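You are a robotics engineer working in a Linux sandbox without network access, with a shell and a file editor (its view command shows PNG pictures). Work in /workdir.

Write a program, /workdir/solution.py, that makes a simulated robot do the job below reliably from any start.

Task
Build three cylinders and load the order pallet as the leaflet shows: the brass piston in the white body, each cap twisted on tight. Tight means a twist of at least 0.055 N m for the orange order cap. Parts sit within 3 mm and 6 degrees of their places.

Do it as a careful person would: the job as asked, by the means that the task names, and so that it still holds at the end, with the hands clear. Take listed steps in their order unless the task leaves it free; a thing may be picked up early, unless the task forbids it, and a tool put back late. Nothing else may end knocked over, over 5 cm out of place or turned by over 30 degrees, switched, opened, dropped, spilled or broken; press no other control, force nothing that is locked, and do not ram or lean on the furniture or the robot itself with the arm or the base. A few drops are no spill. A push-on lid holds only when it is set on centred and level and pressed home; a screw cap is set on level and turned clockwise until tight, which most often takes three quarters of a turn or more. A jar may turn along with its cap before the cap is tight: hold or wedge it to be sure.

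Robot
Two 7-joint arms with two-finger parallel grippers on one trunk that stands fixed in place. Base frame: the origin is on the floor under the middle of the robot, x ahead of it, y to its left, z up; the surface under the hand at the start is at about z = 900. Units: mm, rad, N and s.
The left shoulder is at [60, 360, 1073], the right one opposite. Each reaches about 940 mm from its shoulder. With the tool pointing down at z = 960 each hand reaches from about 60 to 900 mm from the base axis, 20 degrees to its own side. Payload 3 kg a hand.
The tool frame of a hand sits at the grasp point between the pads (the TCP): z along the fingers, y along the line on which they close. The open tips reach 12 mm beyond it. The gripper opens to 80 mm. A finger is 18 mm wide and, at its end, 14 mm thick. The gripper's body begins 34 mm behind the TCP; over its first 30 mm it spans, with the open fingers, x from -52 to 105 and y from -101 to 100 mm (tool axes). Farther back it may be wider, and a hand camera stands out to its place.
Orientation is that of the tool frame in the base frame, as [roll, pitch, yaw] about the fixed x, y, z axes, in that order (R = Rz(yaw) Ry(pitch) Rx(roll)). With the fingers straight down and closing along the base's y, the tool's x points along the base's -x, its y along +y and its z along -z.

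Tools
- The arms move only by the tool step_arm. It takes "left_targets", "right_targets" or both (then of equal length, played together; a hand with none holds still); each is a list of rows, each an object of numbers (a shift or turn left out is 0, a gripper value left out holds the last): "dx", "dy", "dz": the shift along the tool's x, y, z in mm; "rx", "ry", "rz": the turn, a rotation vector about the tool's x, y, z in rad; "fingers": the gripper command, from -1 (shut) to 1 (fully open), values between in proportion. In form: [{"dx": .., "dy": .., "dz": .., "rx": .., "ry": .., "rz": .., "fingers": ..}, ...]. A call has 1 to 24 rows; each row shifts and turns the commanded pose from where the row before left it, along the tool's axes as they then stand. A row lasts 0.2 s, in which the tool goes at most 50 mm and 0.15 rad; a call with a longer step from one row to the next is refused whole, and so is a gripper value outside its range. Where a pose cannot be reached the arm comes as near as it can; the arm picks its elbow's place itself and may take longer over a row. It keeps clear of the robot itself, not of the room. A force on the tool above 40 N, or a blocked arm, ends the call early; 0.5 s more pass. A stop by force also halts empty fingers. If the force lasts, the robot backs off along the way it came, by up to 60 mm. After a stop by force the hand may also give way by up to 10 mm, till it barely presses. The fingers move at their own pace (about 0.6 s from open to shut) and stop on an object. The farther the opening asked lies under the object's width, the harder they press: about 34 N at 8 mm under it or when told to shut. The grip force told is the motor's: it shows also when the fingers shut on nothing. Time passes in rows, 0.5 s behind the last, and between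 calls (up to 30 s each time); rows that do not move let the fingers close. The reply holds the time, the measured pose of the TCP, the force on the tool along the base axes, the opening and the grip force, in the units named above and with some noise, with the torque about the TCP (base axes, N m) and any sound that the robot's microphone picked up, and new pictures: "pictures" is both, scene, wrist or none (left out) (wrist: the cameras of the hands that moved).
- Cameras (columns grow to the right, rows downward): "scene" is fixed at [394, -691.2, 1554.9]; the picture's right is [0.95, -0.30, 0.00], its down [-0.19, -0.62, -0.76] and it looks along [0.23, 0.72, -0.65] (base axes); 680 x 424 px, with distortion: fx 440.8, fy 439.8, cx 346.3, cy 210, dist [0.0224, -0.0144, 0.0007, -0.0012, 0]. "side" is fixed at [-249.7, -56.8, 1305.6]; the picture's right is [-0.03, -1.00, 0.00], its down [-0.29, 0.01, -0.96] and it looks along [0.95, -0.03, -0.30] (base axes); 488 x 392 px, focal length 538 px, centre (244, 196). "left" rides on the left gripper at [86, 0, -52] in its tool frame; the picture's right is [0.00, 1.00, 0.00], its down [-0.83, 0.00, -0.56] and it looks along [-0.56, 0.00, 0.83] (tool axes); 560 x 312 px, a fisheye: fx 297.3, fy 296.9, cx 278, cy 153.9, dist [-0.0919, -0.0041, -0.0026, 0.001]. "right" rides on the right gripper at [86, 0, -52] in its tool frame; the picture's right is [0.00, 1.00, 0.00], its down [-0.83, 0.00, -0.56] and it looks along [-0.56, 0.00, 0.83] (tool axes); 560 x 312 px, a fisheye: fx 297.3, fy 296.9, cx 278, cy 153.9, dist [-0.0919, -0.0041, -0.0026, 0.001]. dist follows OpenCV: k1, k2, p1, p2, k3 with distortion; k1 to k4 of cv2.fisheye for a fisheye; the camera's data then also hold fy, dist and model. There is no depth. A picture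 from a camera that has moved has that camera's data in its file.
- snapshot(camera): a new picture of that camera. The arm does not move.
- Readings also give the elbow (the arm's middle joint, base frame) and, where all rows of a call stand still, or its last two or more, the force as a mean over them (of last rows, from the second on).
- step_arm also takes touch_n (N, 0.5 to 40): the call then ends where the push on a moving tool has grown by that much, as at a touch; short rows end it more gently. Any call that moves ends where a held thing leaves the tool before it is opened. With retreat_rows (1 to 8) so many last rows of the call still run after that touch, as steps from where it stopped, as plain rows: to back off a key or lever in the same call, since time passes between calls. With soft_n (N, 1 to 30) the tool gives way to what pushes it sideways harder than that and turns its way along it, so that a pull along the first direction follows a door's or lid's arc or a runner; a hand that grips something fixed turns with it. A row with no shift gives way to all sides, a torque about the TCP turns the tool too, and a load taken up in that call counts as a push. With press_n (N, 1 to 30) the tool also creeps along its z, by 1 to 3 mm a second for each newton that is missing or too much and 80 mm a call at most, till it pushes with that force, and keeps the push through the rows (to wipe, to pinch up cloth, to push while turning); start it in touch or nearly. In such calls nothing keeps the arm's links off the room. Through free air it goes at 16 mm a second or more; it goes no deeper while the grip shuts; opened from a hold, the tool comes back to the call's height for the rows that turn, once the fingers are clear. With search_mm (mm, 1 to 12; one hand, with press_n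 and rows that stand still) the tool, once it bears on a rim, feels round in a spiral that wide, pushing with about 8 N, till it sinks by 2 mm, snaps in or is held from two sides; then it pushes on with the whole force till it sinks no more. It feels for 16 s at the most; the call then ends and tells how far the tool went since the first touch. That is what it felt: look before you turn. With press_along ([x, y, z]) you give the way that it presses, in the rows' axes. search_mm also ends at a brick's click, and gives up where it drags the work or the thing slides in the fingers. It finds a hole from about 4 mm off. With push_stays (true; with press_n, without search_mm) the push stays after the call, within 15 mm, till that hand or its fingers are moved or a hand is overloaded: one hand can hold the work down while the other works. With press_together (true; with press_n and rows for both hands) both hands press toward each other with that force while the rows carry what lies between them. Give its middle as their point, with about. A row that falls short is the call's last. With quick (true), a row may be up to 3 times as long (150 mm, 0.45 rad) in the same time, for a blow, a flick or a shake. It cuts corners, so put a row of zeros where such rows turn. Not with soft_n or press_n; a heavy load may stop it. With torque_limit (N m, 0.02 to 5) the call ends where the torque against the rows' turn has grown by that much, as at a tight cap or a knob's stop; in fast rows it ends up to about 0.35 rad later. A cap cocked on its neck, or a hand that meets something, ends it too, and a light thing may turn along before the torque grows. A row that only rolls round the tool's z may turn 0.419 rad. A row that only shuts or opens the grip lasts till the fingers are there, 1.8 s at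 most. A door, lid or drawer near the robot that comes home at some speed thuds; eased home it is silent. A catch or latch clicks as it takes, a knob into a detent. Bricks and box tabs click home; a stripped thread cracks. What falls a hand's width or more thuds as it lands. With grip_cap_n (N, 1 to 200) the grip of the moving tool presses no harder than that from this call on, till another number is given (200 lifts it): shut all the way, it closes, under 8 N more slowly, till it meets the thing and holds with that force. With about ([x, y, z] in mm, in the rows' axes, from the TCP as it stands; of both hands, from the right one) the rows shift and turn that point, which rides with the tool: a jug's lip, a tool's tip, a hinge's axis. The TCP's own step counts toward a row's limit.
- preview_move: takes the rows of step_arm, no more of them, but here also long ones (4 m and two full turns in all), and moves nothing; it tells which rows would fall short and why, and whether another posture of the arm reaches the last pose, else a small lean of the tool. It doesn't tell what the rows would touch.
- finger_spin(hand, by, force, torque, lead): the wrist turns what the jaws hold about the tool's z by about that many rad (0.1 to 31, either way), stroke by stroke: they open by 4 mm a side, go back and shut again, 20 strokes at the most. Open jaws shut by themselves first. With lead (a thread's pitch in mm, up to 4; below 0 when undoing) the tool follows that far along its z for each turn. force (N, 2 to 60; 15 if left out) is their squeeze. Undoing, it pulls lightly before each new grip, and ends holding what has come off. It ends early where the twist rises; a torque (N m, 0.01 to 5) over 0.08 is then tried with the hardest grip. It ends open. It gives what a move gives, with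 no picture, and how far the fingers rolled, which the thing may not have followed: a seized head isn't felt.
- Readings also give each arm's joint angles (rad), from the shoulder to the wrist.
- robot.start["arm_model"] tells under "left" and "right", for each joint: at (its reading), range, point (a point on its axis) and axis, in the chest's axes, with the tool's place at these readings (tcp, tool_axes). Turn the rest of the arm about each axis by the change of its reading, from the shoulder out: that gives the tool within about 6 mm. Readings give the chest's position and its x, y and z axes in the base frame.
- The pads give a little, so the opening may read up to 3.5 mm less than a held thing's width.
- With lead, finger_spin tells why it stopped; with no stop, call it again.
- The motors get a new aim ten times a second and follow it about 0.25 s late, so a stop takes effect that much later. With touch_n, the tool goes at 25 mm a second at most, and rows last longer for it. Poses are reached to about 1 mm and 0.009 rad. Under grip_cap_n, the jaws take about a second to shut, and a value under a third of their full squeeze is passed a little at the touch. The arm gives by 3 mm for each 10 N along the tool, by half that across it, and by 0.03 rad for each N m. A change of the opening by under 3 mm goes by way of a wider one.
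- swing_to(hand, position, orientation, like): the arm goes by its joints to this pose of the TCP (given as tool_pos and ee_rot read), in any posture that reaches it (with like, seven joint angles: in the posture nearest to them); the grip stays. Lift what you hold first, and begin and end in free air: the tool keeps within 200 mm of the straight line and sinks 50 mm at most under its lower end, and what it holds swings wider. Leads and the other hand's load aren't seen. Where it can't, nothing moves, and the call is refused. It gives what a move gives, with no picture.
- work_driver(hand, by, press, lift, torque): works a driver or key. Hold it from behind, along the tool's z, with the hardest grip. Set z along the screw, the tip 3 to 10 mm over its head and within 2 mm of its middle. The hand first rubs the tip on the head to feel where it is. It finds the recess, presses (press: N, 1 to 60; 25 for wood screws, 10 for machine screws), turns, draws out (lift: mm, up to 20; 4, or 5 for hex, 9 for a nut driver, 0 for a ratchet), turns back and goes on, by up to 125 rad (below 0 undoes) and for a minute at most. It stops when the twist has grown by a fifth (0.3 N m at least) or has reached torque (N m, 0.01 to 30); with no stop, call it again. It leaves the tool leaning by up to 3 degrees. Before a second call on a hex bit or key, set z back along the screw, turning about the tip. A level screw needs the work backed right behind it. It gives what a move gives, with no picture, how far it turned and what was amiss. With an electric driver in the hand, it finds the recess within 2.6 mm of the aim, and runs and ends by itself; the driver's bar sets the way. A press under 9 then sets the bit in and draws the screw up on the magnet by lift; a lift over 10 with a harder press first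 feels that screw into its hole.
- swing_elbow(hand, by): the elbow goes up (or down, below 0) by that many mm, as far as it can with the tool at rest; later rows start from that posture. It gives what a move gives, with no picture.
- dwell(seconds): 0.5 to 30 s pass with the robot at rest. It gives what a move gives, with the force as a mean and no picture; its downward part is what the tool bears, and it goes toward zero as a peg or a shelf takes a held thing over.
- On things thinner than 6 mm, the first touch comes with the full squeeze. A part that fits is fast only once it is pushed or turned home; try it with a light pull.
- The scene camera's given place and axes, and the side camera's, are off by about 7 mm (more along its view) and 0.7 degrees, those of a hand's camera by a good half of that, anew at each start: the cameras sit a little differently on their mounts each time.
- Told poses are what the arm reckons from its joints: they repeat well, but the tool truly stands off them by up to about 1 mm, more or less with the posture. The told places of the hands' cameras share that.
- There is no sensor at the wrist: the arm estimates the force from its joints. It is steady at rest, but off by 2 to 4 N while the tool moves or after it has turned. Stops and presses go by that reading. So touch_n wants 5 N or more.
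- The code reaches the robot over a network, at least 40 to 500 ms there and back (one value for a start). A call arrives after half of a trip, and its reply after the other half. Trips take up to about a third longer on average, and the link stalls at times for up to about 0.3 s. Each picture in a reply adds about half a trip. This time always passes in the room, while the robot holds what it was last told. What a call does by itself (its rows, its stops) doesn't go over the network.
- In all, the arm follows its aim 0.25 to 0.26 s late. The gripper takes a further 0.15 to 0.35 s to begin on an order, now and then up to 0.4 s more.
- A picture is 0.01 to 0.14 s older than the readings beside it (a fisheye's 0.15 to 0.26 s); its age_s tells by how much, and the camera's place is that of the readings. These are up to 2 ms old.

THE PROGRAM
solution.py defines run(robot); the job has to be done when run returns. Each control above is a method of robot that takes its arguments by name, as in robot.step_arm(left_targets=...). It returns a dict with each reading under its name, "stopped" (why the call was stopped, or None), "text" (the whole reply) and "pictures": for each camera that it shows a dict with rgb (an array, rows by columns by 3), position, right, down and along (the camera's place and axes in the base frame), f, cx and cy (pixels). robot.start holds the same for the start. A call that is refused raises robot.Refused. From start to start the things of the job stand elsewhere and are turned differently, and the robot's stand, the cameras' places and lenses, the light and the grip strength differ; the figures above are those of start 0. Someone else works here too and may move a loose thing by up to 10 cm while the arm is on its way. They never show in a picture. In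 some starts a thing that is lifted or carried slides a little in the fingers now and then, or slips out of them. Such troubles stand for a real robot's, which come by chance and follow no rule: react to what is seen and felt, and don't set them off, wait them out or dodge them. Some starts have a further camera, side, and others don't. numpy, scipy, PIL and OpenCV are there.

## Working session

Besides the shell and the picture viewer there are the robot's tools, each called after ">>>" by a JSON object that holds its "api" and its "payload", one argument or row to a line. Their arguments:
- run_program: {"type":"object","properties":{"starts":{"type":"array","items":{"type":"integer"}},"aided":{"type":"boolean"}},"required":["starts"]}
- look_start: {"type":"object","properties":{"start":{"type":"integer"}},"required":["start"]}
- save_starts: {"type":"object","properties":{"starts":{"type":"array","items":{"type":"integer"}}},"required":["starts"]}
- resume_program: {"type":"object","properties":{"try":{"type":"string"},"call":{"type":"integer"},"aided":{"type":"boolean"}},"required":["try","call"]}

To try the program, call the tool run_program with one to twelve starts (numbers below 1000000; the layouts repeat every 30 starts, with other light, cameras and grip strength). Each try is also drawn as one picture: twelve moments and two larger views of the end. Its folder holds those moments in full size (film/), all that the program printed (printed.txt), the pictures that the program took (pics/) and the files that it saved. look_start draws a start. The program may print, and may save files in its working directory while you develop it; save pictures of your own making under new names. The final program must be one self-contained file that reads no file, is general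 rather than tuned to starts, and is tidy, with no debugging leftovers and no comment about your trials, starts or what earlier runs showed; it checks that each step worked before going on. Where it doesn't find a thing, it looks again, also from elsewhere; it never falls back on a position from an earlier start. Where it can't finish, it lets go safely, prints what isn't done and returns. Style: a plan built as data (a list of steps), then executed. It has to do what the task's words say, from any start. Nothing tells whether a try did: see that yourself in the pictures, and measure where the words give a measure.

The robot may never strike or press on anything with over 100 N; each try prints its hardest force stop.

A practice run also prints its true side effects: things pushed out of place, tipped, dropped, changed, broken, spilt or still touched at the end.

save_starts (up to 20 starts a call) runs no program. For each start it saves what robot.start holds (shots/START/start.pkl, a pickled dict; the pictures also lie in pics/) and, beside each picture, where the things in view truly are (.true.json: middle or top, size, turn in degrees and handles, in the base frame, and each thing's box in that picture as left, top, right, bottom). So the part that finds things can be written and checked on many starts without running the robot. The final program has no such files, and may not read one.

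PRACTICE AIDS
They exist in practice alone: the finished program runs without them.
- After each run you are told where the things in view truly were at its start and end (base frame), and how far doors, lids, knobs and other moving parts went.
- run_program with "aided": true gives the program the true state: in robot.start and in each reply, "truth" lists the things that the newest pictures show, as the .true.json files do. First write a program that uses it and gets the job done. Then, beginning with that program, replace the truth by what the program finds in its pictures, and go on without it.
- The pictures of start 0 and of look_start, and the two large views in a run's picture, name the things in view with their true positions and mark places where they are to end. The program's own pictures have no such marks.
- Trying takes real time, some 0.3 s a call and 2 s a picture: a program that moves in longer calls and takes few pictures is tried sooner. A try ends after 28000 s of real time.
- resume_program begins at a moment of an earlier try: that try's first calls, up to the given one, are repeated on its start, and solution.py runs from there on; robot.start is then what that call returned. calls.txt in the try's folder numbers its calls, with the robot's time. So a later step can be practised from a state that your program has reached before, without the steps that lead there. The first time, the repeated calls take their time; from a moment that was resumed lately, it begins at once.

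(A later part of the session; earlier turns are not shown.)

```bash
cd /workdir; cat src/g2_hands.py src/h_job.py src/z_dev.py exp/full.py tools/build.sh
```

```text
# ---------------------------------------------------------------- handling the parts

HIGH_LOOK = 75.0
CAP_FLANGE, CAP_GRIP = 4.3, 3.0
PECKS = [(0, 0), (0, 0), (1.2, 0), (-1.2, 0)]  # where to try a hole, in the tool's axes
# Pressed down, a body is wedged in its pocket and turns along only under about twice the 0.055 N m of a
# tight cap.  The twist asked for lies above that figure by as much as its reading is unsteady.
WEDGING_PRESS, LEAST_PULLS, TIGHT_TWIST = 28, 6, 0.07


class Hands(Planner):
    """Picks parts up, sets them down and twists the caps."""

    def check(self, part, arm, views, radius):
        """Makes sure that a part is still where it was seen.  Only a calibrated camera may correct its pose."""
        view, blockers, exact = views[-1], self.things(part), arm in self.workers
        for tray in self.trays if exact and len(views) == 1 else ():
            pose, share = refine(tray.shape, tray.pose, [1, 1, 0, 0, 0, 0.005], views, self.things(tray))
            tray.pose = pose if share > SURE else tray.pose
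        if exact and self.measure(part, views, radius) <= FAINT:
            raise Gone(part)
        if visible_edges(part.shape, part.pose, view, blockers)[1] > 0.4:
            if search(part.shape, [part.pose], 1 if exact else 12, 1, [view], blockers, 2.5)[0] < FAINT:
                raise Gone(part)

    def approach(self, grasp):
        """Looks at the part twice on the way down, and ends with the open fingers round it."""
        arm, part = grasp.arm, grasp.part
        self.travel(arm, (part.pose @ grasp.grip).raised(HIGH_LOOK), opening=grasp.opening + 20, look=True)
        views = [arm.look()]
        self.check(part, arm, views, 7)
        tool = part.pose @ grasp.grip
        if self.rate(arm, tool, part.name, grasp.opening, self.cloud(part)) > grasp.cost + 4:
            return False
        over = part.cloud[:, 2].max() + finger_drop(tool.R) - tool.p[2] + 8
        arm.move(tool.raised(over + 8), opening=grasp.opening, look=True)
        views.append(arm.look())
        self.check(part, arm, views, 2)
        tool = part.pose @ grasp.grip
        arm.move(tool.raised(over))
        if arm.feel_down(tool) > 2.5:
            raise Gone(part)
        return True

    def pick(self, grasp):
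        """Grips a part and checks its width.  Gives up if a close look shows that this grasp does not suit."""
        arm, part = grasp.arm, grasp.part
        try:
            if not self.approach(grasp):
                return False
            held = Thing(part.shape, arm.tool.inverse() @ part.pose, part.name)
            if not KINDS[part.name].fits(arm.grip(0)):
                arm.grip(grasp.opening)
                raise Gone(part)
        except Setback:
            arm.reach.snags.append(part.pose @ grasp.grip)
            raise
        self.loose.remove(part)
        self.held = held
        return True

    def holds(self):
        return self.held is not None and self.active.opening > KINDS[self.held.name].width - 4

    def measure_held(self, view, felt):
        """Corrects the held part's pose in the hand from a picture; returns the part as it is in the room.

        One picture tells a direction well and a distance badly.  So the part is taken to have kept its height,
        or, if that would put it far aside and its height was not just felt, to have slid straight down.
        """
        held, eye = self.held, view.camera.p
        if not self.holds():
            raise Setback(f'the {held.name} has slipped out')
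        known, pads = view.tool @ held.pose, view.tool.nudged([0, 0, FINGER_TIP - 3, 0, 0, 0])
        slid = [pads.nudged([0, 0, down, 0, tilt, 0]) @ pads.inverse() @ known
                for down in span(-4, 10, 1.5) for tilt in span(-0.3, 0.3, 0.1)]
        pose, held.score = track(held.shape, known, [2, 1.5, 2, 0.005, 0.02, 0], slid, 2, view, frame=pads)
        if held.score > FAINT:
            pinch = known.local(pads.p) * UP
            seen, was = pose(pinch), known(pinch)
            by_height, by_reach = (was - eye)[2] / (seen - eye)[2], gap(was, eye) / gap(seen, eye)
            scale = by_height if felt or abs(by_height - by_reach) * gap(seen, eye) < 2 else by_reach
            held.pose = view.tool.inverse() @ pose.moved((seen - eye) * (scale - 1))
            if held.score > 0.75:  # the part is truly midway between the fingers
                self.active.mount[0] -= 0.25 * held.pose(pinch)[1]
        return Thing(held.shape, view.tool @ held.pose)

    def measure_mouth(self, pocket, view, *blockers):
        """Corrects the poses of the pallet and of the body in this pocket from a close view."""
        known, place = self.pallet.pose, np.array([*POCKETS[pocket], 0])
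        others = [known.turned(angle, known(place)) for angle in span(-0.08, 0.08, 0.02)]
        pose, share = track(PALLET, known, [2, 2, 2, 0, 0, 0.02], others, 7, view, [*self.loaded, *blockers])
        if share < 0.45:
            raise Setback('the pallet is not where it was')
        self.set_pallet(view.level(pose, place, known.p[2]))
        self.pallet.score = share
        if self.stacks[pocket]:
            body, *inside = self.stacks[pocket]
            others = [part for part in self.loaded if part is not body and (part not in inside or part.name == 'cap')]
            seat = self.pallet.pose @ flat(*POCKETS[pocket], -POCKET_DEPTH)
            pose, body.score = refine(body.shape, seat, [1, 1, 1, 0, 0, 0], [view], [self.pallet, *others, *blockers])
            pose = view.level(pose, UP * body.shape.height, seat.p[2] + body.shape.height)
            body.pose = pose if body.score > FAINT else seat

    def sight(self, pocket, felt=False):
        """Measures the held part and its place in one picture, so that the camera's errors cancel."""
        view = self.active.look()
        self.measure_mouth(pocket, view, self.measure_held(view, felt))

    def place(self, pocket):
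        """Lowers the held part into the pocket, or into the body that stands there, and lets go."""
        arm, held, kind = self.active, self.held, KINDS[self.held.name]
        _, tool = self.pocket_setting(arm, held.name, held.pose, pocket)
        if tool is None:
            raise Setback('its place cannot be reached')
        heading, felt = (tool @ held.pose).heading, False

        def over(height):
            return flat(*self.mouth(pocket), heading).raised(height) @ held.pose.inverse()

        def deepest():
            """How deep the part can go before the finger tips meet the rim."""
            return min(kind.sink + 1.5, over(0).p[2] - finger_drop(tool.R) - self.mouth(pocket)[2] - 0.7)

        def depth():
            return over(0).p[2] - arm.tool.p[2]

        def entered():
            return depth() > min(kind.entered, deepest() - 1)

        self.travel(arm, over(24), look=True)
        self.sight(pocket)
        for x, y in PECKS:
            arm.feel_down(over(8), look=True)
            self.sight(pocket, felt)
            aside = tool.R @ [x, y, 0] * [1, 1, 0]
            arm.feel_down(over(2).moved(aside), 2)
            arm.feel_down(over(-deepest()).moved(aside), 2)
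            if entered():
                return self.let_go()
            felt = depth() > -10
            if felt:  # it stands on the rim, which tells how far it hangs out of the fingers
                rise = depth() - 0.5 * bool(self.stacks[pocket])
                held.pose = arm.tool.inverse() @ (arm.tool @ held.pose).raised(rise)
        arm.press(8, [], search_mm=3)
        if not entered():
            raise Setback(f'the {held.name} does not go in')
        arm.press(1)
        return self.let_go()

    def let_go(self):
        """Opens the hand, lifts it and looks at what it left."""
        arm, self.held = self.active, None
        arm.grip(arm.opening + 10)
        arm.move(arm.tool.raised(50), look=True)
        return arm.look()

    def put_down(self, pocket=None):
        """Stands the held part on a tray, where it can best be taken on to pocket."""
        arm, held, cloud, options = self.active, self.held, self.cloud(), []
        for spot in self.free_spots():
            cost, tool = self.tray_setting(arm, held.name, held.pose, spot, cloud)
            if tool is not None:
                part = Thing(held.shape, Pose(spot), held.name)
                options.append((cost + (min(self.direct_grasp(part, pocket).cost, 20) if pocket else 0), tool, part))
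            if options and options[-1][0] < 1.5 or len(options) > 8 and min(o[0] for o in options) < 20:
                break
        if not options:
            raise Setback('there is no room on the trays')
        _, tool, part = min(options, key=lambda option: option[0])
        self.travel(arm, tool.raised(22))
        arm.feel_down(tool.raised(-0.3), 2)
        view = self.let_go()
        if arm in self.workers:
            part = self.match(part.name, part.pose.p, [view], 12)
        self.loose.append(part)

    def seated(self, name, pocket):
        return Thing(KINDS[name].shape, Pose(self.mouth(pocket) - UP * KINDS[name].sink), name)

    def evidence(self, part, pocket, view):
        """How surely a view shows this part in its place, from 0 to 1."""
        if part.name == 'spring':
            return coil_evidence(self.stacks[pocket][0], view)
        if 'piston' in part.name:
            return view.at(view.layer(part.shape.tone), part.pose(spokes(8) * 2 + UP * part.shape.height)).mean()
        poses = [part.pose, part.pose.raised(CAP_FLANGE)] if part.name == 'cap' else [part.pose]
        return search(part.shape, poses, 2, 0.5, [view], [self.pallet, *self.loaded])[0]

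    def confirm(self, name, pocket, view=None, least=0.45):
        """Looks, from other sides too if need be, whether the part is in its place, and notes it there if so."""
        for side in (None, *SIDES):
            if side is not None:
                view = self.look_at(self.mouth(pocket) + 12 * UP, 160, self.pallet.pose.heading + side)
            if view is not None:
                self.measure_mouth(pocket, view, self.seated(name, pocket))
                part = self.seated(name, pocket)
                evidence = self.evidence(part, pocket, view)
                if evidence > least:
                    self.stacks[pocket].append(part)
                    return True
        return False

    def grip_cap(self, pocket):
        """Feels whether a cap is seated in its body, and grips its rim; returns the arm and how often it can pull."""
        body, cap = self.stacks[pocket][0], self.stacks[pocket][-1]
        arm, tool, pulls = self.best_stroke(pocket)
        grip = Pose(cap.pose.p).inverse() @ tool
        self.travel(arm, tool.raised(40), opening=60, look=True)
        self.measure_mouth(pocket, arm.look())
        cap.pose = self.seated('cap', pocket).pose
        top = cap.pose.p[2] + cap.shape.height
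        tool = (cap.pose @ grip).at_height(top + finger_drop(tool.R))
        arm.move(tool.raised(14), opening=0)
        raised = arm.feel_down(tool.raised(-5), 2) - 5
        if abs(raised) > 2.2:
            cap.pose = cap.pose.raised(CAP_FLANGE)
            self.loose.append(self.stacks[pocket].pop())
            self.twists[pocket].clear()
            raise Setback('the cap is not seated in its body')
        arm.move(tool.raised(raised + 8), opening=54, look=True)
        view = arm.look()
        pose, cap.score = refine(cap.shape, cap.pose, [1, 1, 1, 0, 0, 0], [view], [body])
        pose = view.level(pose, UP * cap.shape.height, top)
        tool = (pose @ grip).at_height(top + raised - CAP_GRIP - FINGER_TIP * tool.R[2, 2])
        if arm.feel_down(tool, 3) > 1.2 or not KINDS['cap'].fits(arm.grip(0)):
            raise Setback('the cap could not be gripped')
        return arm, pulls

    def is_tight(self, pocket):
        """Whether a cap has been turned well past the end of its thread, with enough twist at the last."""
        twists = self.twists[pocket]
        return len(twists) >= LEAST_PULLS and np.mean(twists[-3:]) > TIGHT_TWIST

    def tighten(self, pocket):
        """One clockwise stroke on a cap, which ends once the cap is tight."""
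        arm, pulls = self.grip_cap(pocket)
        height = arm.tool.p[2]
        try:
            arm.press(WEDGING_PRESS)
            for _ in range(pulls):
                twist = arm.twist(PULL, WEDGING_PRESS)
                if abs(arm.tool.p[2] - height) > 5 or not KINDS['cap'].fits(arm.opening):
                    raise Setback('the fingers have slipped on the cap')
                self.twists[pocket].append(twist)
                if self.is_tight(pocket):
                    break
        finally:
            arm.press(1)
        self.let_go()


# ---------------------------------------------------------------- the job

@dataclass(frozen=True)
class Step:
    action: str
    part: str
    pocket: str = ''

    def __str__(self):
        return f'{self.action} the {self.part}' + (f' ({self.pocket} pocket)' if self.pocket else '')


CYLINDERS = {'blue': 'red piston', 'white': 'brass piston', 'green': 'red piston'}
PLAN = [
    Step('find', 'pallet'),
    Step('calibrate', 'cameras'),
    Step('survey', 'table'),
    *(Step('load', f'{colour} body', colour) for colour in CYLINDERS),
    *(Step('load', piston, colour) for colour, piston in CYLINDERS.items()),
    *(Step('load', 'spring', colour) for colour in CYLINDERS),
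    *(Step(action, 'cap', colour) for colour in CYLINDERS for action in ('load', 'tighten')),
    Step('load', 'data carrier', 'carrier'),
    *(Step('inspect', 'cap', colour) for colour in CYLINDERS),
]
NEEDED = Counter(step.part for step in PLAN if step.action == 'load')
ATTEMPTS = 12


class Job:
    """Carries out the plan.  Each action tells whether its step is done yet, or raises a Setback."""

    def __init__(self, robot):
        self.cell = Hands(robot)
        self.setback = None  # one that has not been recovered from yet
        self.trouble_spot = None  # where the hand was at the last setback

    def find(self, step):
        self.cell.find_pallet()
        return True

    def calibrate(self, step):
        self.cell.set_up()
        return True

    def survey(self, step):
        self.cell.survey(NEEDED)
        return True

    def retrace(self, step):
        """Looks for a lost part; tells whether it turns out to be in its place already."""
        cell = self.cell
        if cell.confirm(step.part, step.pocket, least=SURE):
            return True
        cell.seek(NEEDED, step.part, cell.pallet.pose.p if self.trouble_spot is None else self.trouble_spot)
        if cell.missing(NEEDED)[step.part]:
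            if cell.confirm(step.part, step.pocket, least=FAINT):
                return True
            cell.trust(step.part)
        return False

    def load(self, step):
        cell = self.cell
        if cell.missing(NEEDED)[step.part] and self.retrace(step):
            return True
        parts = [part for part in cell.loose if part.name == step.part]
        parts = [part for part in parts if part.middle[2] > cell.table + 30] or parts  # clear the pallet first
        direct = cheapest([NO_GRASP, *(cell.direct_grasp(part, step.pocket) for part in parts)])
        relay = cheapest([NO_GRASP, *(cell.relay_grasp(part) for part in parts if direct.cost > 7)])
        if relay.cost + 3 < direct.cost:
            if cell.pick(relay):
                cell.put_down(step.pocket)
            return False
        if direct is NO_GRASP:
            cell.survey(NEEDED)
            raise Setback(f'no {step.part} is in sight and in reach')
        if not cell.pick(direct):
            return False
        if not cell.confirm(step.part, step.pocket, cell.place(step.pocket)):
            raise Setback(f'the {step.part} is not in its place')
        return True

    def tighten(self, step):
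        cell = self.cell
        if cell.stacks[step.pocket][-1].name == step.part or self.load(step):
            cell.tighten(step.pocket)
        return cell.is_tight(step.pocket)

    def inspect(self, step):
        stack = self.cell.stacks[step.pocket]
        if stack[-1].name == step.part:
            stack.pop()
        return self.cell.confirm(step.part, step.pocket)

    def free_hand(self):
        """Sets down what the hand holds, or else just opens it, and lifts it clear."""
        cell, arm = self.cell, self.cell.active
        if cell.holds():
            cell.put_down()
        elif arm is not None:
            cell.held = None
            arm.grip(arm.opening + 10)
            arm.go(arm.tool.at_height(max(arm.tool.p[2], cell.table + CARRY_HEIGHT)))

    def recover(self):
        """Gets the hand empty and clear, and finds again what has been moved."""
        cell, setback = self.cell, self.setback
        if isinstance(setback, Gone):
            cell.loose.remove(setback.part)
        self.setback = None
        self.free_hand()
        if cell.fixtures:
            cell.recheck_pallet()
        if isinstance(setback, Gone):
            cell.seek(NEEDED, setback.part.name, setback.part.pose.p)

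    def persist(self, step):
        """Tries a step until it has worked; tells whether it did."""
        for _ in range(ATTEMPTS):
            try:
                if self.setback is not None:
                    self.recover()
                if getattr(self, step.action)(step):
                    return True
            except Exception as setback:
                print(f'setback, {step}: {setback}')
                self.setback, self.trouble_spot = setback, self.cell.active and self.cell.active.tool.p
        return False

    def withdraw(self):
        """Lets go of what is still held, as low as the hand gets, and takes both hands away."""
        cell = self.cell
        try:
            self.free_hand()
        except Setback:
            arm = cell.active
            arm.feel_down(arm.tool.at_height(cell.table + FINGER_TIP))
            arm.grip(arm.opening + 10)
        for arm in cell.arms:
            cell.park(arm)

    def carry_out(self):
        """Goes through the plan; a step is left out if one that it builds on has failed."""
        undone = []
        for step in PLAN:
            if any(other.pocket in ('', step.pocket) for other in undone) or not self.persist(step):
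                undone.append(step)
        print('not done: ' + '; '.join(map(str, undone)) if undone else 'done')
        self.withdraw()


def run(robot):
    Job(robot).carry_out()

# ---- development only
import pickle, time, sys
np.set_printoptions(precision=2, suppress=True, linewidth=170)
class Logged:
    def __init__(s, robot):
        s.r = robot; s.start = robot.start; s.Refused = robot.Refused; s.log = []; s.last = robot.start
        for h in ('left','right'):
            if h not in s.start['pictures']: s.start['pictures'][h]=robot.snapshot(camera=h)['pictures'][h]
    def __getattr__(s, name):
        def call(**k):
            r = getattr(s.r, name)(**k)
            if 'clock' in r and 'left_tool_pos' in r: s.last = r
            e = {a: b for a, b in r.items() if a != 'pictures'}
            e['pictures'] = {c: {a: b for a, b in p.items() if a != 'rgb'} for c, p in (r.get('pictures') or {}).items()}
            s.log.append((name, k, e))
            if r.get('stopped') and 'changed by as much' not in r['stopped'] and 'torque grew' not in r['stopped']: print('   #%d stopped: %s' % (len(s.log), r['stopped'][:110]))
            return r
        return call
VIEWS = []
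_view = Arm.view
def _logged_view(self, picture):
    v = _view(self, picture)
    f = sys._getframe(2); names = []
    while f and len(names) < 3: names.append(f.f_code.co_name); f = f.f_back
    v.index = len(VIEWS)
    VIEWS.append(dict(png=cv2.imencode('.png', picture['rgb'])[1], pic={a: b for a, b in picture.items() if a != 'rgb'}, arm=self.name, mount=self.mount.copy(), shift=self.shift.copy(),
                      tool=(self.tool.p, self.tool.R), opening=self.opening, tag=names, call=len(self.robot.log), balance=self.balance, truth=self.robot.last.get('truth')))
    return v
Arm.view = _logged_view
def dump(robot, **extra):
    pickle.dump(dict(log=robot.log, views=VIEWS, **extra), open('log.pkl', 'wb'))
    print('\n' * 3000)
def _truth(robot):
    T=robot.last.get('truth') or []; return (T['things'] if isinstance(T,dict) else T)
def _near(robot,p,r=25):
    return ' | '.join('%s %s y%d t%d z%s'%(t['name'].split()[0],[int(v) for v in t['centre'][:2]],t['yaw'],t['tilt'],[int(v) for v in t['foot_top_z']]) for t in _truth(robot) if t['size'][0]<45 and gap(t['centre'],p)<r)
def trace(cls,name,after=None,before=None):
    f=getattr(cls,name)
    def g(s,*a,**k):
        R=s.robot
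        if before: print('#%d t%.0f %s>'%(len(R.log),R.last['clock'],name),before(s,*a,**k))
        try: r=f(s,*a,**k)
        except Setback as e:
            print('#%d   %s raised %s'%(len(R.log),name,str(e)[:80])); raise
        if after: print('#%d   %s:'%(len(R.log),name),after(s,r,*a,**k))
        return r
    setattr(cls,name,g)
STATE=[]
def _snap(s,tag,v,**k):
    P=lambda t:(t.name,t.pose.p,t.pose.R)
    STATE.append(dict(tag=tag,v=v,pallet=P(s.pallet),stacks={a:[P(t) for t in b] for a,b in s.stacks.items()},loose=[P(t) for t in s.loose],held=s.held and P(s.held),easel=P(s.easel),fixtures=[(t.shape is PARTS_TRAY,t.shape is BODY_TRAY,t.pose.p,t.pose.R) for t in s.fixtures],table=s.table,**k)); return ''
def _tl(s,t): return 'h%d p%.2f'%(math.degrees(wrap(t.heading-s.site.heading)),-t.R[2,0])
def _held(s): return 'held %s ax %s sh%.2f'%(s.held.pose.p,s.held.pose.axis[:2]*57.3,s.held.score) if s.held else 'gave up'
def _pl(s,L): return [(p.name,round(float(p.score),2),*map(int,s.site.local(p.middle)[:2]))+(('L%d'%math.degrees(p.pose.lean),) if p.fallen else ()) for p in L]
trace(Cell,'set_up',lambda s,r:[(a.name,a.mount[:3],np.degrees(a.mount[3:]),a.shift) for a in s.workers]+[s.pallet.pose.p])
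trace(Scout,'survey',lambda s,r,n:str(_pl(s,s.loose))+' missing %s'%dict(s.missing(n))+_snap(s,'survey',len(VIEWS)))
trace(Scout,'seek',lambda s,r,*a:str(_pl(s,s.loose[-1:]))+_snap(s,'seek',len(VIEWS)))
trace(Scout,'verify',lambda s,r,p:'%s %s'%(r,_pl(s,[p])))
trace(Hands,'pick',lambda s,r,g:'w%.1f '%g.arm.opening+_held(s),lambda s,g:'%s %s at %s cost %.1f %s open %.0f'%(g.arm.name,g.part.name,s.site.local(g.part.pose.p),g.cost,_tl(s,g.part.pose@g.grip),g.opening))
trace(Scout,'measure',lambda s,r,p,v,rad:'v%d %.2f %s lean %.0f  T %s'%(v[-1].index,r,p.pose.p,math.degrees(p.pose.lean),_near(s.robot,p.pose.p))+_snap(s,'measure',v[-1].index,part=(p.name,p.pose.p,p.pose.R)))
trace(Hands,'measure_held',lambda s,r,v,f:'v%d '%v.index+_held(s)+' w%.1f%s'%(s.active.opening,' FELT'*bool(f)))
trace(Hands,'measure_mouth',lambda s,r,k,v,*b:'v%d pallet %s %.2f sh%.2f'%(v.index,s.pallet.pose.p[:2],math.degrees(s.pallet.pose.heading),s.pallet.score)+(' body %s sh%.2f'%(s.pallet.pose.local(s.stacks[k][0].pose.p)[:2]-POCKETS[k],s.stacks[k][0].score) if s.stacks[k] else '')+' '+_tl(s,v.tool)+_snap(s,'mouth',v.index,pocket=k))
trace(Hands,'place',lambda s,r,k:'v%d T %s'%(r.index,_near(s.robot,s.mouth(k))))
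trace(Hands,'evidence',lambda s,r,p,k,v:'v%d %s %s %.2f'%(v.index,p.name,k,r)+_snap(s,'evidence',v.index,pocket=k,name=p.name))
trace(Hands,'put_down',lambda s,r,*a:'%s'%_pl(s,s.loose[-1:]))
trace(Hands,'grip_cap',lambda s,r,k:'%s pulls %d w%.1f %s z %.1f'%(r[0].name,r[1],r[0].opening,_tl(s,r[0].tool),r[0].tool.p[2]))
trace(Hands,'tighten',lambda s,r,k:'%s %s T %s'%(s.is_tight(k),np.array(s.twists[k]),_near(s.robot,s.mouth(k))))
trace(Arm,'feel_down',lambda s,r,g,*a,**k:'short %.1f err %s F %s'%(r,(s.tool.R.T@(s.tool([0,0,24])-g([0,0,24])))[:2],s.read('contact_force')))
trace(Arm,'twist',lambda s,r,a,p:'%.2f z %.1f w%.1f F %s'%(r,s.tool.p[2],s.opening,s.read('contact_force')))
_rows=Arm.rows
def rows(s,r,**k):
    x=_rows(s,r,**k)
    if 'search_mm' in k: print('#%d   SEARCH'%len(s.robot.log),[l[:70] for l in s.reply['text'].split('\n') if not l.startswith(('left','right','chest','clock'))])
    if k.get('press_n')==1: print('#%d   eased z %.1f F %s'%(len(s.robot.log),s.tool.p[2],s.read('contact_force')))
    return x
Arm.rows=rows
_recover=Job.recover
def recover(s):
    import traceback
    if not isinstance(s.setback,Setback): print('BUG',''.join(traceback.format_exception(s.setback))[-900:])
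    _recover(s)
Job.recover=recover
def run(robot):
    import traceback
    robot=Logged(robot); job=Job(robot)
    try: job.carry_out()
    except Exception: print('BUG',traceback.format_exc())
    print('END t',robot.last['clock'],len(robot.log))
    c=job.cell
    dump(robot,site=c.site and (c.site.p,c.site.R),state=STATE)
#!/bin/bash
# build.sh [experiment]  -> solution.py
cd /workdir; if [ -z "$1" ]; then cat src/[a-y]*.py > solution.py; else cat src/[a-z]*.py exp/$1.py > solution.py; fi; python3 -c "import solution" && wc -l solution.py
```

```bash
cd /workdir; cat tools/lib.py; cat tools/ed.py tools/log.sh tools/p1.py; ls runs* | head -80
```

```text
import sys,glob,os,time,pickle,json; sys.path.insert(0,'/workdir/tools')
from truth import things,start
from mont import mont,lab
exec(''.join(open(f).read() for f in sorted(glob.glob('/workdir/src/[a-y]*.py'))))
np.set_printoptions(precision=2,suppress=True,linewidth=170)
def loadpic(f):
    f=f[:-4] if f.endswith('.png') else f
    d=json.load(open(f+'.json')); d['rgb']=cv2.imread(f+'.png')[...,::-1].copy(); return d
def canvas(view,k=3):
    im=np.clip(view.rgb[...,::-1]*(150/max(60,np.percentile(view.rgb,80))),0,255).astype(np.uint8)
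    return cv2.resize(im,None,fx=k,fy=k,interpolation=cv2.INTER_CUBIC)
def draw(im,view,shape,pose,k=3,col=(255,0,255),blockers=()):
    for tone,P,T in visible_edges(shape,pose,view,blockers)[0]:
        for q in view.project(pose(P)): cv2.circle(im,tuple(int(round(v)) for v in (q+.5)*k-.5),1,col,-1)
def crop(im,view,p,r,k=3):
    q=((view.project(np.asarray(p))+.5)*k).astype(int); return cv2.getRectSubPix(im,(2*r,2*r),tuple(map(float,q)))[::-1,::-1].copy()
def truepallet(s):
    s%=30
    p=[t for t in things(s) if t['name']=='order pallet']
    p=p[0] if p else {'centre':{13:(653,-136),15:(583,-136)}[s],'yaw':135}
    return flat(*p['centre'][:2],940.7,math.radians(p['yaw']+180))
def loadrun(pat):
    r=(f"/workdir/runs/{pat}" if os.path.isdir(f"/workdir/runs/{pat}") else sorted(glob.glob(f"/workdir/runs/{pat}*"))[-1]); D=pickle.load(open(r+'/log.pkl','rb')); D['dir']=r; return D
def mkview(e):
    p=dict(e['pic']); p['rgb']=cv2.imdecode(e['png'],1); v=View(p,e.get('balance'))
    v.told=v.told.moved(-e['shift']); v.camera=v.told.nudged(e['mount']); v.tool=Pose(*e['tool']); v.blockers.append(Fingers(v.tool,e['opening'])); v.e=e
    return v
def calls(D,a,b,h=None):
    for i,(n,k,r) in enumerate(D['log'][a-1:b],a):
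        hh=h or ('left' if 'left_targets' in k else 'right')
        if hh+'_tool_pos' not in r: print(i,n); continue
        print(i,n[:5],hh[0],len(k.get(hh+'_targets',[])),{x:y for x,y in k.items() if 'targets' not in x and y!='none'},'t%.1f'%r['clock'],r[hh+'_tool_pos'],r[hh+'_contact_force'],r[hh+'_ft_torque'][2],r[hh+'_gripper_width'],r[hh+'_grip_force'],(r['stopped'] or '')[:18])
NAMES={'blue':'blue body','white':'white body','green':'green body','data':'data carrier','brass':'brass piston','red':'red piston','black':'spring','orange':'cap'}
def tl(x): return (x['things'] if isinstance(x,dict) else x) or []
def mkcell(D):
    c=Cell.__new__(Cell); c.site=Pose(*D['site']); c.table=c.site.p[2]; c.pallet=Thing(PALLET,c.site.raised(PALLET_HEIGHT)); c.easel=Thing(EASEL,c.site@flat(130,35,0)); c.trays=[];c.fixtures=[];c.loose=[];c.loaded=[]; return c
class FakeRobot:
    def __init__(s,n): s.start=start(n%30)
def simcell(s):
    """A Hands with the true layout of start s."""
    c=Hands(FakeRobot(s)); c.workers=c.arms; P=truepallet(s).at_height(941); c.set_pallet(P); c.site=P.at_height(900)
    T=things(s%30); g=lambda n:([t for t in T if t['name']==n]+[None])[0]
    def frame(n,u,v):
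        t=g(n); 
        if not t: return c.site@flat(u,v,0)
        h=math.radians(t['yaw']+90); h=P.heading+wrap(2*(h-P.heading))/2
        return flat(*t['centre'][:2],900,h)
    c.easel=Thing(EASEL,frame('order leaflet',236,40)@flat(-96.5,0,0))
    c.trays=[Thing(PARTS_TRAY,frame('order parts tray',10,-206)),Thing(BODY_TRAY,frame('order body tray',10,168))]
    c.fixtures=c.trays+[Thing(KEY_SET,frame('hex key set',117,54))]
    for t in T:
        if t['size'][0]<45:
            n=NAMES[t['name'].split()[0]]; sh=KINDS[n].shape
            pose=flat(*t['centre'][:2],t['foot_top_z'][0])
            if t['tilt']>45: pose=resting(sh,pose.p,spokes(12)[1])
            c.loose.append(Thing(sh,pose,n))
    if gap(c.arms[1].reach.shoulder,P.p)>800: c.workers=c.arms[:1]
    return c
def statecell(D,st):
    c=Hands.__new__(Hands); T=lambda t:Thing(KINDS[t[0]].shape,Pose(t[1],t[2]),t[0])
    c.site=Pose(*D['site']); c.table=st['table']; c.pallet=Thing(PALLET,Pose(*st['pallet'][1:])); c.easel=Thing(EASEL,Pose(*st['easel'][1:]))
    c.fixtures=[Thing(PARTS_TRAY if a else BODY_TRAY if b else KEY_SET,Pose(p,R)) for a,b,p,R in st['fixtures']]; c.trays=[t for t in c.fixtures if t.shape is not KEY_SET]
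    c.doubtful=[]; c.loose=[T(t) for t in st['loose']]; c.stacks={k:[T(t) for t in v] for k,v in st['stacks'].items()}; c.held=st['held'] and T(st['held']); return c
def stateat(D,v,tag=None):
    L=[s for s in D['state'] if s['v']<=v and (tag is None or s['tag']==tag)]; return L[-1]
def sub(f,a,b,n=1):
    f='/workdir/src/'+f
    s=open(f).read(); assert s.count(a)>=1,(f,a); open(f,'w').write(s.replace(a,b) if n==0 else s.replace(a,b,n))
def between(f,a,b,new):
    f='/workdir/src/'+f
    s=open(f).read(); i=s.index(a); j=s.index(b,i) if b else len(s); open(f,'w').write(s[:i]+new+s[j:])
#!/bin/bash
# log.sh RUN [from to]  -> printed lines with call numbers in range
grep -v '^$' /workdir/runs/$1/printed.txt | awk -v a=${2:-0} -v b=${3:-99999} '{ if (match($0,/#[0-9]+/)) n=substr($0,RSTART+1,RLENGTH-1)+0; if (n>=a && n<=b) print }' | cut -c1-${W:-170}
exec(open('/workdir/tools/lib.py').read())
for s in map(int,sys.argv[1:]):
    c=simcell(s); c.active=c.workers[0]; out=[]; t0=time.time()
    for st in PLAN[3:]:
        if st.action=='tighten':
            a,tool,k=c.best_stroke(st.pocket); 
            if k<6 or abs(tool.R[2,0])>.01: out.append(f'tw {st.pocket} {a.name[0]} {k:.1f} p{-tool.R[2,0]:.1f}')
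            continue
        if st.action!='load': continue
        parts=[p for p in c.loose if p.name==st.part]; kind=KINDS[st.part]
        if parts:
            g=min((c.direct_grasp(p,st.pocket) for p in parts),key=lambda g:g.cost)
            if g.cost>7:
                r=min((c.relay_grasp(p) for p in parts),key=lambda g:g.cost)
                out.append(f'{st.part} {[c.site.local(p.pose.p)[:2].round() for p in parts]} direct {g.cost:.1f} RELAY {r.cost:.1f}'+(f' {r.arm.name[0]} p{-(r.part.pose@r.grip).R[2,0]:.1f}' if r.arm else ' NONE'))
                if r.cost+3<g.cost: g=r
            elif g.cost>3: out.append(f'{st.part} {g.cost:.1f} p{-g.grip.R[2,0]:.1f}')
            c.loose.remove(g.part or parts[0]); c.active=g.arm or c.active
        else: out.append(st.part+' unseen')
        c.stacks[st.pocket].append(c.seated(st.part,st.pocket))
    print(s,'%.0fs'%(time.time()-t0),out,flush=True)
003_start16
004_start0
005_start0
006_start0
007_start0
008_start0
009_start0
010_start0
011_start0
012_start0
013_start3
014_start0
014_start3
015_start0
015_start3
016_start0
017_start0
018_start15
018_start16
018_start19
018_start2
018_start26
018_start27
018_start7
018_start8
019_start2
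020_start16
021_start16
022_start10
022_start12
022_start15
022_start19
022_start2
022_start23
022_start26
022_start8
```

View /workdir/start0/pics/000_scene.png

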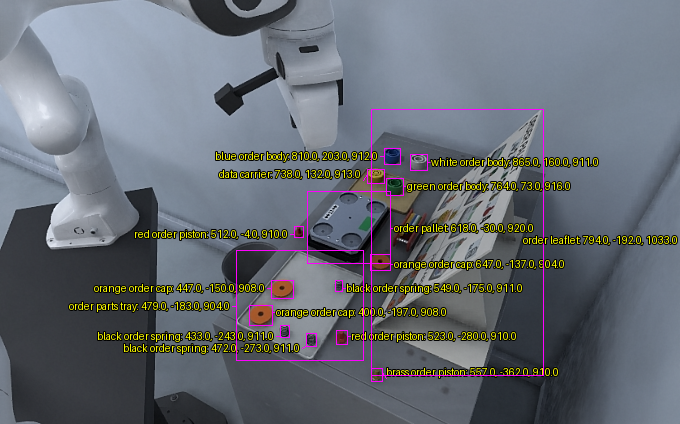

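```bash
cd /workdir; tools/log.sh 022_start12 0 140 | head -150
```

```text
#12   feel_down: short 9.2 err [-0.23  0.36] F [-0.3  0.6  0.1]
#13   feel_down: short 9.1 err [ 0.44 -0.49] F [-0.7  0.4  0.7]
#26   feel_down: short 9.0 err [-0.29 -0.11] F [-0.7  0.1  1.1]
#27   feel_down: short 9.0 err [-0.29 -0.11] F [-0.4  0.6  0.6]
#28   set_up: [('left', array([0.18, 0.25, 1.12]), array([-0.04,  0.69, -0.24]), array([0., 0., 0.])), ('right', array([3.16, 1.13, 3.09]), array([-0.5 ,  0.22,  0.19]), 
#37   measure: v25 0.92 [724.69 136.01 904.  ] lean 0  T green [724, 136] y-138 t0 z[904, 929]
#37   verify: True [('green body', 0.92, -41, 141)]
#38   measure: v26 0.83 [759.71  91.06 904.  ] lean 0  T blue [760, 91] y55 t0 z[904, 929]
#38   verify: True [('blue body', 0.83, 15, 134)]
#38   survey: [('cap', 0.95, 57, -145), ('red piston', 0.94, 18, -282), ('red piston', 0.94, -91, -148), ('spring', 0.92, 132, -277), ('spring', 0.9, 134, -206), ('brass 
#38 t109 pick> left blue body at [ 15.67 134.7    3.9 ] cost 0.0 h-55 p-0.00 open 54
#39   measure: v27 0.81 [760.13  92.58 904.  ] lean 0  T blue [760, 91] y55 t0 z[904, 929]
#40   measure: v28 0.77 [759.71  92.12 904.  ] lean 0  T blue [760, 91] y55 t0 z[904, 929]
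#42   feel_down: short 1.0 err [-0.13  0.73] F [-1.7 -0.6 -2. ]
#43   pick: w39.0 held [ 0.13 -0.74 26.9 ] ax [0.17 0.21] sh0.00
#44   measure_held: v29 held [-1.37  1.07 26.89] ax [ 0.58 -0.08] sh0.87 w39.0
#44   measure_mouth: v29 pallet [653.31   5.85] -45.07 sh0.95 h4 p-0.00
#45   feel_down: short 0.4 err [ 0.38 -0.12] F [0.8 0.7 0. ]
#45   measure_held: v30 held [-1.27  0.95 26.9 ] ax [ 0.6  -0.23] sh0.85 w39.0
#45   measure_mouth: v30 pallet [652.95   5.75] -45.05 sh0.98 h5 p-0.00
#46   feel_down: short -0.5 err [0.51 0.03] F [-1.3 -0.2  0.4]
#47   feel_down: short 1.4 err [-0.6  -0.07] F [0.  1.  0.8]
#49   place: v31 T blue [590, -12] y116 t0 z[934, 959]
#49   measure_mouth: v31 pallet [653.13   5.86] -45.03 sh0.98 h5 p-0.01
#49   evidence: v31 blue body blue 0.93
#49 t129 pick> left white body at [ 86.78 258.96   0.  ] cost 4.6 h-145 p-0.39 open 54
#50   measure: v32 0.93 [896.74 128.51 900.1 ] lean 0  T white [897, 127] y-1 t0 z[900, 922]
#51   measure: v33 0.88 [897.03 128.8  900.1 ] lean 0  T white [897, 127] y-1 t0 z[900, 922]
#53   feel_down: short -0.6 err [-0.17 -0.61] F [-0.7  0.6  0.6]
#54   pick: w39.0 held [-4.11  0.61 21.5 ] ax [22.37 -0.03] sh0.00
#56   measure_held: v34 held [-5.35 -0.04 20.98] ax [22.48 -0.09] sh0.94 w39.0
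#56   measure_mouth: v34 pallet [653.24   6.29] -44.75 sh0.96 h94 p-0.39
#57   feel_down: short 0.3 err [ 0.87 -0.26] F [-0.1  1.2 -1.5]
#57   measure_held: v35 held [-5.92 -0.11 20.73] ax [22.43 -0.15] sh0.94 w39.0
#57   measure_mouth: v35 pallet [653.68   6.5 ] -44.63 sh0.65 h94 p-0.39
#58   feel_down: short 0.1 err [-0.39 -0.45] F [-0.5 -1.  -1.3]
#59   feel_down: short 0.4 err [0.54 0.12] F [ 0.2 -0.7  1.1]
#61   place: v36 T white [636, -58] y-122 t0 z[934, 957]
#61   measure_mouth: v36 pallet [653.37   6.46] -44.95 sh0.82 h94 p-0.39
#61   evidence: v36 white body white 0.94
#61 t159 pick> left green body at [-41.06 141.83   3.9 ] cost 0.0 h34 p-0.00 open 54
#62   measure: v37 0.90 [724.54 137.36 904.  ] lean 0  T green [724, 136] y-138 t0 z[904, 929]
#63   measure: v38 0.58 [724.71 135.83 904.  ] lean 0  T green [724, 136] y-138 t0 z[904, 929]
#65   feel_down: short -0.7 err [0.  0.3] F [-1.3 -0.5 -0.4]
#66   pick: w39.3 held [-0.01 -0.3  25.2 ] ax [0.11 0.02] sh0.00
#67   measure_held: v39 held [-0.1   0.46 27.01] ax [ 0.39 -0.03] sh0.88 w39.3
#67   measure_mouth: v39 pallet [651.04   6.59] -44.82 sh0.98 h5 p-0.00
#68   feel_down: short 0.3 err [0.09 0.8 ] F [1.  1.2 1.2]
#68   measure_held: v40 held [-0.6   0.28 27.01] ax [ 0.43 -0.08] sh0.86 w39.3
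#68   measure_mouth: v40 pallet [652.41   5.8 ] -44.87 sh0.99 h5 p-0.00
#69   feel_down: short -0.3 err [ 0.03 -0.44] F [-1.2 -0.3  0.2]
#70   feel_down: short 6.0 err [-0.32 -0.62] F [ 0.  -2.  -1.1]
#71   feel_down: short -0.1 err [0.58 0.44] F [0.5 2.  0.4]
#71   measure_held: v41 held [ 1.69  0.51 25.01] ax [-1.22 -0.12] sh0.88 w39.3 FELT
#71   measure_mouth: v41 pallet [652.62   5.85] -44.80 sh1.00 h5 p-0.01
#72   feel_down: short -0.0 err [-0.24 -0.12] F [-2.2 -1.9 -1.4]
#73   feel_down: short 1.8 err [-0.63 -0.09] F [0.6 0.7 3.3]
#75   place: v42 T green [718, 23] y-168 t0 z[934, 959]
#75   measure_mouth: v42 pallet [653.94   5.69] -44.75 sh0.97 h5 p0.02
#75   evidence: v42 green body green 0.93
#75 t183 pick> left red piston at [  18.26 -282.      3.9 ] cost 0.0 h4 p-0.00 open 21
#76   measure: v43 0.96 [ 466.43 -206.14  904.  ] lean 0  T red [467, -207] y127 t0 z[904, 925]
#77   measure: v44 0.85 [ 465.59 -206.11  904.  ] lean 0  T red [467, -207] y127 t0 z[904, 925]
#79   feel_down: short -0.1 err [-0.58 -0.64] F [0.8 0.2 0.7]
#80   pick: w6.6 held [ 0.58  0.63 25.8 ] ax [-0.    0.09] sh0.00
#81   measure_held: v45 held [ 1.13  0.23 25.8 ] ax [0.26 0.09] sh0.79 w6.6
#81   measure_mouth: v45 pallet [652.23   5.42] -44.83 sh0.93 body [ 0.28 -0.4 ] sh0.91 h5 p-0.00
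#82   feel_down: short -0.2 err [ 0.34 -0.34] F [ 0.8  0.6 -0.4]
#82   measure_held: v46 held [ 0.88  0.28 25.8 ] ax [0.33 0.09] sh0.86 w6.6
#82   measure_mouth: v46 pallet [652.46   5.74] -44.92 sh0.98 body [ 0.16 -0.39] sh0.93 h5 p0.00
#83   feel_down: short -0.5 err [-0.65 -0.02] F [-2.1  0.3 -1.2]
#84   feel_down: short 0.0 err [ 0.39 -0.05] F [-0.7 -1.5  2.4]
#86   place: v47 T red [589, -12] y127 t0 z[937, 958] | blue [590, -12] y116 t0 z[934, 959]
#86   measure_mouth: v47 pallet [652.74   5.9 ] -44.90 sh0.92 body [ 0.43 -0.58] sh0.93 h4 p-0.00
#86   evidence: v47 red piston blue 1.00
#86 t202 pick> right brass piston at [100.88 -65.12   0.  ] cost 0.3 h4 p-0.00 open 21
#88   measure: v48 0.96 [ 679.   -111.82  900.1 ] lean 0  T brass [679, -113] y-142 t0 z[900, 921]
#89   measure: v49 0.96 [ 678.93 -111.86  900.1 ] lean 0  T brass [679, -113] y-142 t0 z[900, 921]
#91   feel_down: short 1.0 err [0.12 0.11] F [ 0.  -0.8  0.4]
#92   pick: w6.6 held [-0.11 -0.11 26.9 ] ax [-0.23  0.02] sh0.00
#93   measure_held: v50 held [-2.02  0.14 26.91] ax [-0.31  0.02] sh0.80 w6.6
#93   measure_mouth: v50 pallet [654.03   7.24] -45.22 sh0.95 body [ 0.18 -0.51] sh0.94 h5 p0.00
#94   feel_down: short 0.4 err [-0.63  0.02] F [-0.3 -0.3  0.8]
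#94   measure_held: v51 held [-1.12 -0.3  26.9 ] ax [-0.52  0.03] sh0.84 w6.6
#94   measure_mouth: v51 pallet [653.88   6.51] -45.19 sh1.00 body [ 0.1  -0.54] sh0.96 h5 p0.00
#95   feel_down: short 0.0 err [0.23 0.01] F [-0.4  0.  -0.6]
#96   feel_down: short 12.4 err [-0.29  0.54] F [-0.3  0.8 -1.6]
#97   feel_down: short -0.6 err [ 0.54 -0.83] F [ 0.8  0.4 -0.7]
#97   measure_held: v52 held [ 1.19 -0.24 25.47] ax [-0.97  0.03] sh0.77 w6.6 FELT
#97   measure_mouth: v52 pallet [653.99   6.6 ] -45.22 sh0.95 body [-0.19 -0.74] sh0.93 h5 p0.02
#98   feel_down: short 0.6 err [-0.48  0.85] F [-0.5  0.1  2.2]
#99   feel_down: short 11.1 err [-0.42 -0.11] F [ 1.  -0.7 -0.7]
#100   feel_down: short -0.4 err [ 0.45 -0.7 ] F [ 0.2 -0.3 -0.5]
#100   measure_held: v53 held [ 3.79 -0.17 24.14] ax [-1.19  0.04] sh0.79 w6.6 FELT
#100   measure_mouth: v53 pallet [654.13   6.73] -45.19 sh0.98 body [-0.26 -0.71] sh0.92 h5 p0.02
#101   feel_down: short 0.1 err [-0.35  0.45] F [0.1 0.2 2.5]
#102   feel_down: short 0.1 err [-0.67 -0.17] F [ 1.4 -1.6  0. ]
#104   place: v54 T white [634, -58] y-124 t0 z[934, 957] | brass [634, -57] y-144 t0 z[937, 958]
#104   measure_mouth: v54 pallet [652.98   7.41] -45.86 sh0.93 body [ 0.31 -0.69] sh0.95 h5 p0.02
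#104   evidence: v54 brass piston white 1.00
#104 t236 pick> right red piston at [ -91.22 -148.52    0.  ] cost 0.0 h4 p-0.00 open 21
#105   measure: v55 0.96 [483.66 -34.74 900.1 ] lean 0  T red [483, -36] y-116 t0 z[900, 921]
#106   measure: v56 0.96 [483.99 -34.92 900.1 ] lean 0  T red [483, -36] y-116 t0 z[900, 921]
#108   feel_down: short 0.2 err [-0.97  0.1 ] F [-0.3 -1.6  0.2]
#109   pick: w6.6 held [ 0.97 -0.1  26.1 ] ax [ 0.   -0.09] sh0.00
#110   measure_held: v57 held [ 2.47  0.31 26.1 ] ax [ 0.1  -0.11] sh0.52 w6.6
#110   measure_mouth: v57 pallet [651.68   8.12] -45.87 sh1.00 body [0.18 0.17] sh0.90 h5 p-0.00
#111   feel_down: short 0.2 err [-0.07  0.37] F [ 0.2 -0.6  2.3]
#111   measure_held: v58 held [ 1.34  0.26 26.1 ] ax [ 0.16 -0.12] sh0.82 w6.6
#111   measure_mouth: v58 pallet [652.51   7.88] -45.87 sh1.00 body [0.34 0.16] sh0.87 h5 p-0.00
#112   feel_down: short 0.0 err [-0.19  0.06] F [-0.9  1.6  0.5]
#113   feel_down: short 11.6 err [-0.45  0.52] F [ 1.2 -1.1 -1.2]
#114   feel_down: short -1.0 err [ 1.08 -0.83] F [ 0.2  0.6 -2.3]
#114   measure_held: v59 held [ 3.61 -0.23 24.72] ax [-0.31 -0.11] sh0.79 w6.6 FELT
#114   measure_mouth: v59 pallet [652.7    7.09] -45.98 sh0.98 body [-0.79 -0.35] sh0.91 h5 p-0.01
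#115   feel_down: short 0.4 err [-0.1   0.51] F [0.1 0.2 2.8]
#116   feel_down: short 9.0 err [-0.31 -0.07] F [ 0.  -1.4  0. ]
#117   feel_down: short -0.0 err [0.4  0.48] F [-0.7  0.3 -1.9]
#117   measure_held: v60 held [10.3   0.59 21.49] ax [-16.8   -0.12] sh0.89 w6.6 FELT
#117   measure_mouth: v60 pallet [652.97   7.91] -45.85 sh0.98 body [-0.6  -0.22] sh0.90 h5 p0.00
#118   feel_down: short 0.1 err [ 0.09 -0.46] F [2.3 1.2 3.6]
#119   feel_down: short 12.3 err [-3.47 -0.06] F [-0.1 -0.5  0.4]
#120   feel_down: short -0.6 err [-0.26 -0.04] F [-1.2 -0.8 -0.9]
#120   measure_held: v61 held [ 4.29 -0.09 25.28] ax [-15.9   -0.11] sh0.63 w6.6 FELT
#120   measure_mouth: v61 pallet [652.85   7.54] -45.98 sh1.00 body [-0.41  0.07] sh0.88 h4 p0.30
#121   feel_down: short 0.4 err [-0.05 -0.22] F [0.5 1.2 1. ]
#122   feel_down: short 11.4 err [-3.1   0.63] F [ 1.6 -1.1  0. ]
   #123 stopped: stopped in row 1 (right hand): it sank and bears again, or is held from two sides; the commanded pose is now t
#123   SEARCH ['the right tool went since the first touch: [2.3, -3.0, -8.9]', 'stopped in row 1 (right hand): it sank and bears again, or is held fro']
#124   eased z 973.2 F [-0.9 -0.5  0.6]
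#126   place: v62 T green [715, 24] y-170 t0 z[934, 959] | red [716, 23] y-115 t0 z[937, 958]
#126   measure_mouth: v62 pallet [652.43   7.5 ] -45.76 sh0.99 body [-0.56 -0.26] sh0.93 h5 p0.28
#126   evidence: v62 red piston green 1.00
#126 t276 pick> right spring at [ 132.19 -277.3     0.  ] cost 0.0 h4 p-0.00 open 28
#127   measure: v63 0.99 [ 550.55 -282.81  900.1 ] lean 0  T black [551, -284] y110 t0 z[900, 914]
#128   measure: v64 0.91 [ 550.6  -282.95  900.1 ] lean 0  T black [551, -284] y110 t0 z[900, 914]
#130   feel_down: short -0.2 err [ 0.62 -0.57] F [ 0.6 -1.   0.8]
#131   pick: w14.1 held [-0.63  0.54 19.2 ] ax [-0.11 -0.38] sh0.00
#132   measure_held: v65 held [-1.48 -0.44 19.21] ax [ 0.07 -0.38] sh0.80 w14.1
#132   measure_mouth: v65 pallet [652.71   7.02] -45.72 sh0.97 body [ 0.45 -0.4 ] sh0.95 h4 p0.00
#133   feel_down: short -0.0 err [-0.31  0.14] F [-0.4 -1.4  2.5]
#133   measure_held: v66 held [-1.76 -0.09 19.2 ] ax [ 0.13 -0.38] sh0.55 w14.1
#133   measure_mouth: v66 pallet [652.6   7.1] -45.80 sh0.96 body [ 0.5 -0.3] sh0.91 h4 p0.00
#134   feel_down: short -0.0 err [-0.27 -0.18] F [ 0.   0.7 -0.4]
#135   feel_down: short 0.3 err [-0.18 -0.38] F [-0.3 -0.3 -0.5]
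#137   place: v67 T red [588, -10] y127 t0 z[937, 958] | black [587, -11] y110 t0 z[942, 956] | blue [588, -11] y115 t0 z[934, 959]
#137   measure_mouth: v67 pallet [652.28   7.4 ] -45.80 sh0.95 body [ 0.63 -0.35] sh0.92 h5 p-0.00
#137   evidence: v67 spring blue 0.95
#137 t303 pick> left spring at [ 134.97 -206.53    0.  ] cost 1.4 h24 p0.20 open 28
#139   measure: v68 0.95 [ 602.49 -236.9   900.1 ] lean 0  T black [603, -237] y-5 t0 z[900, 914]
```

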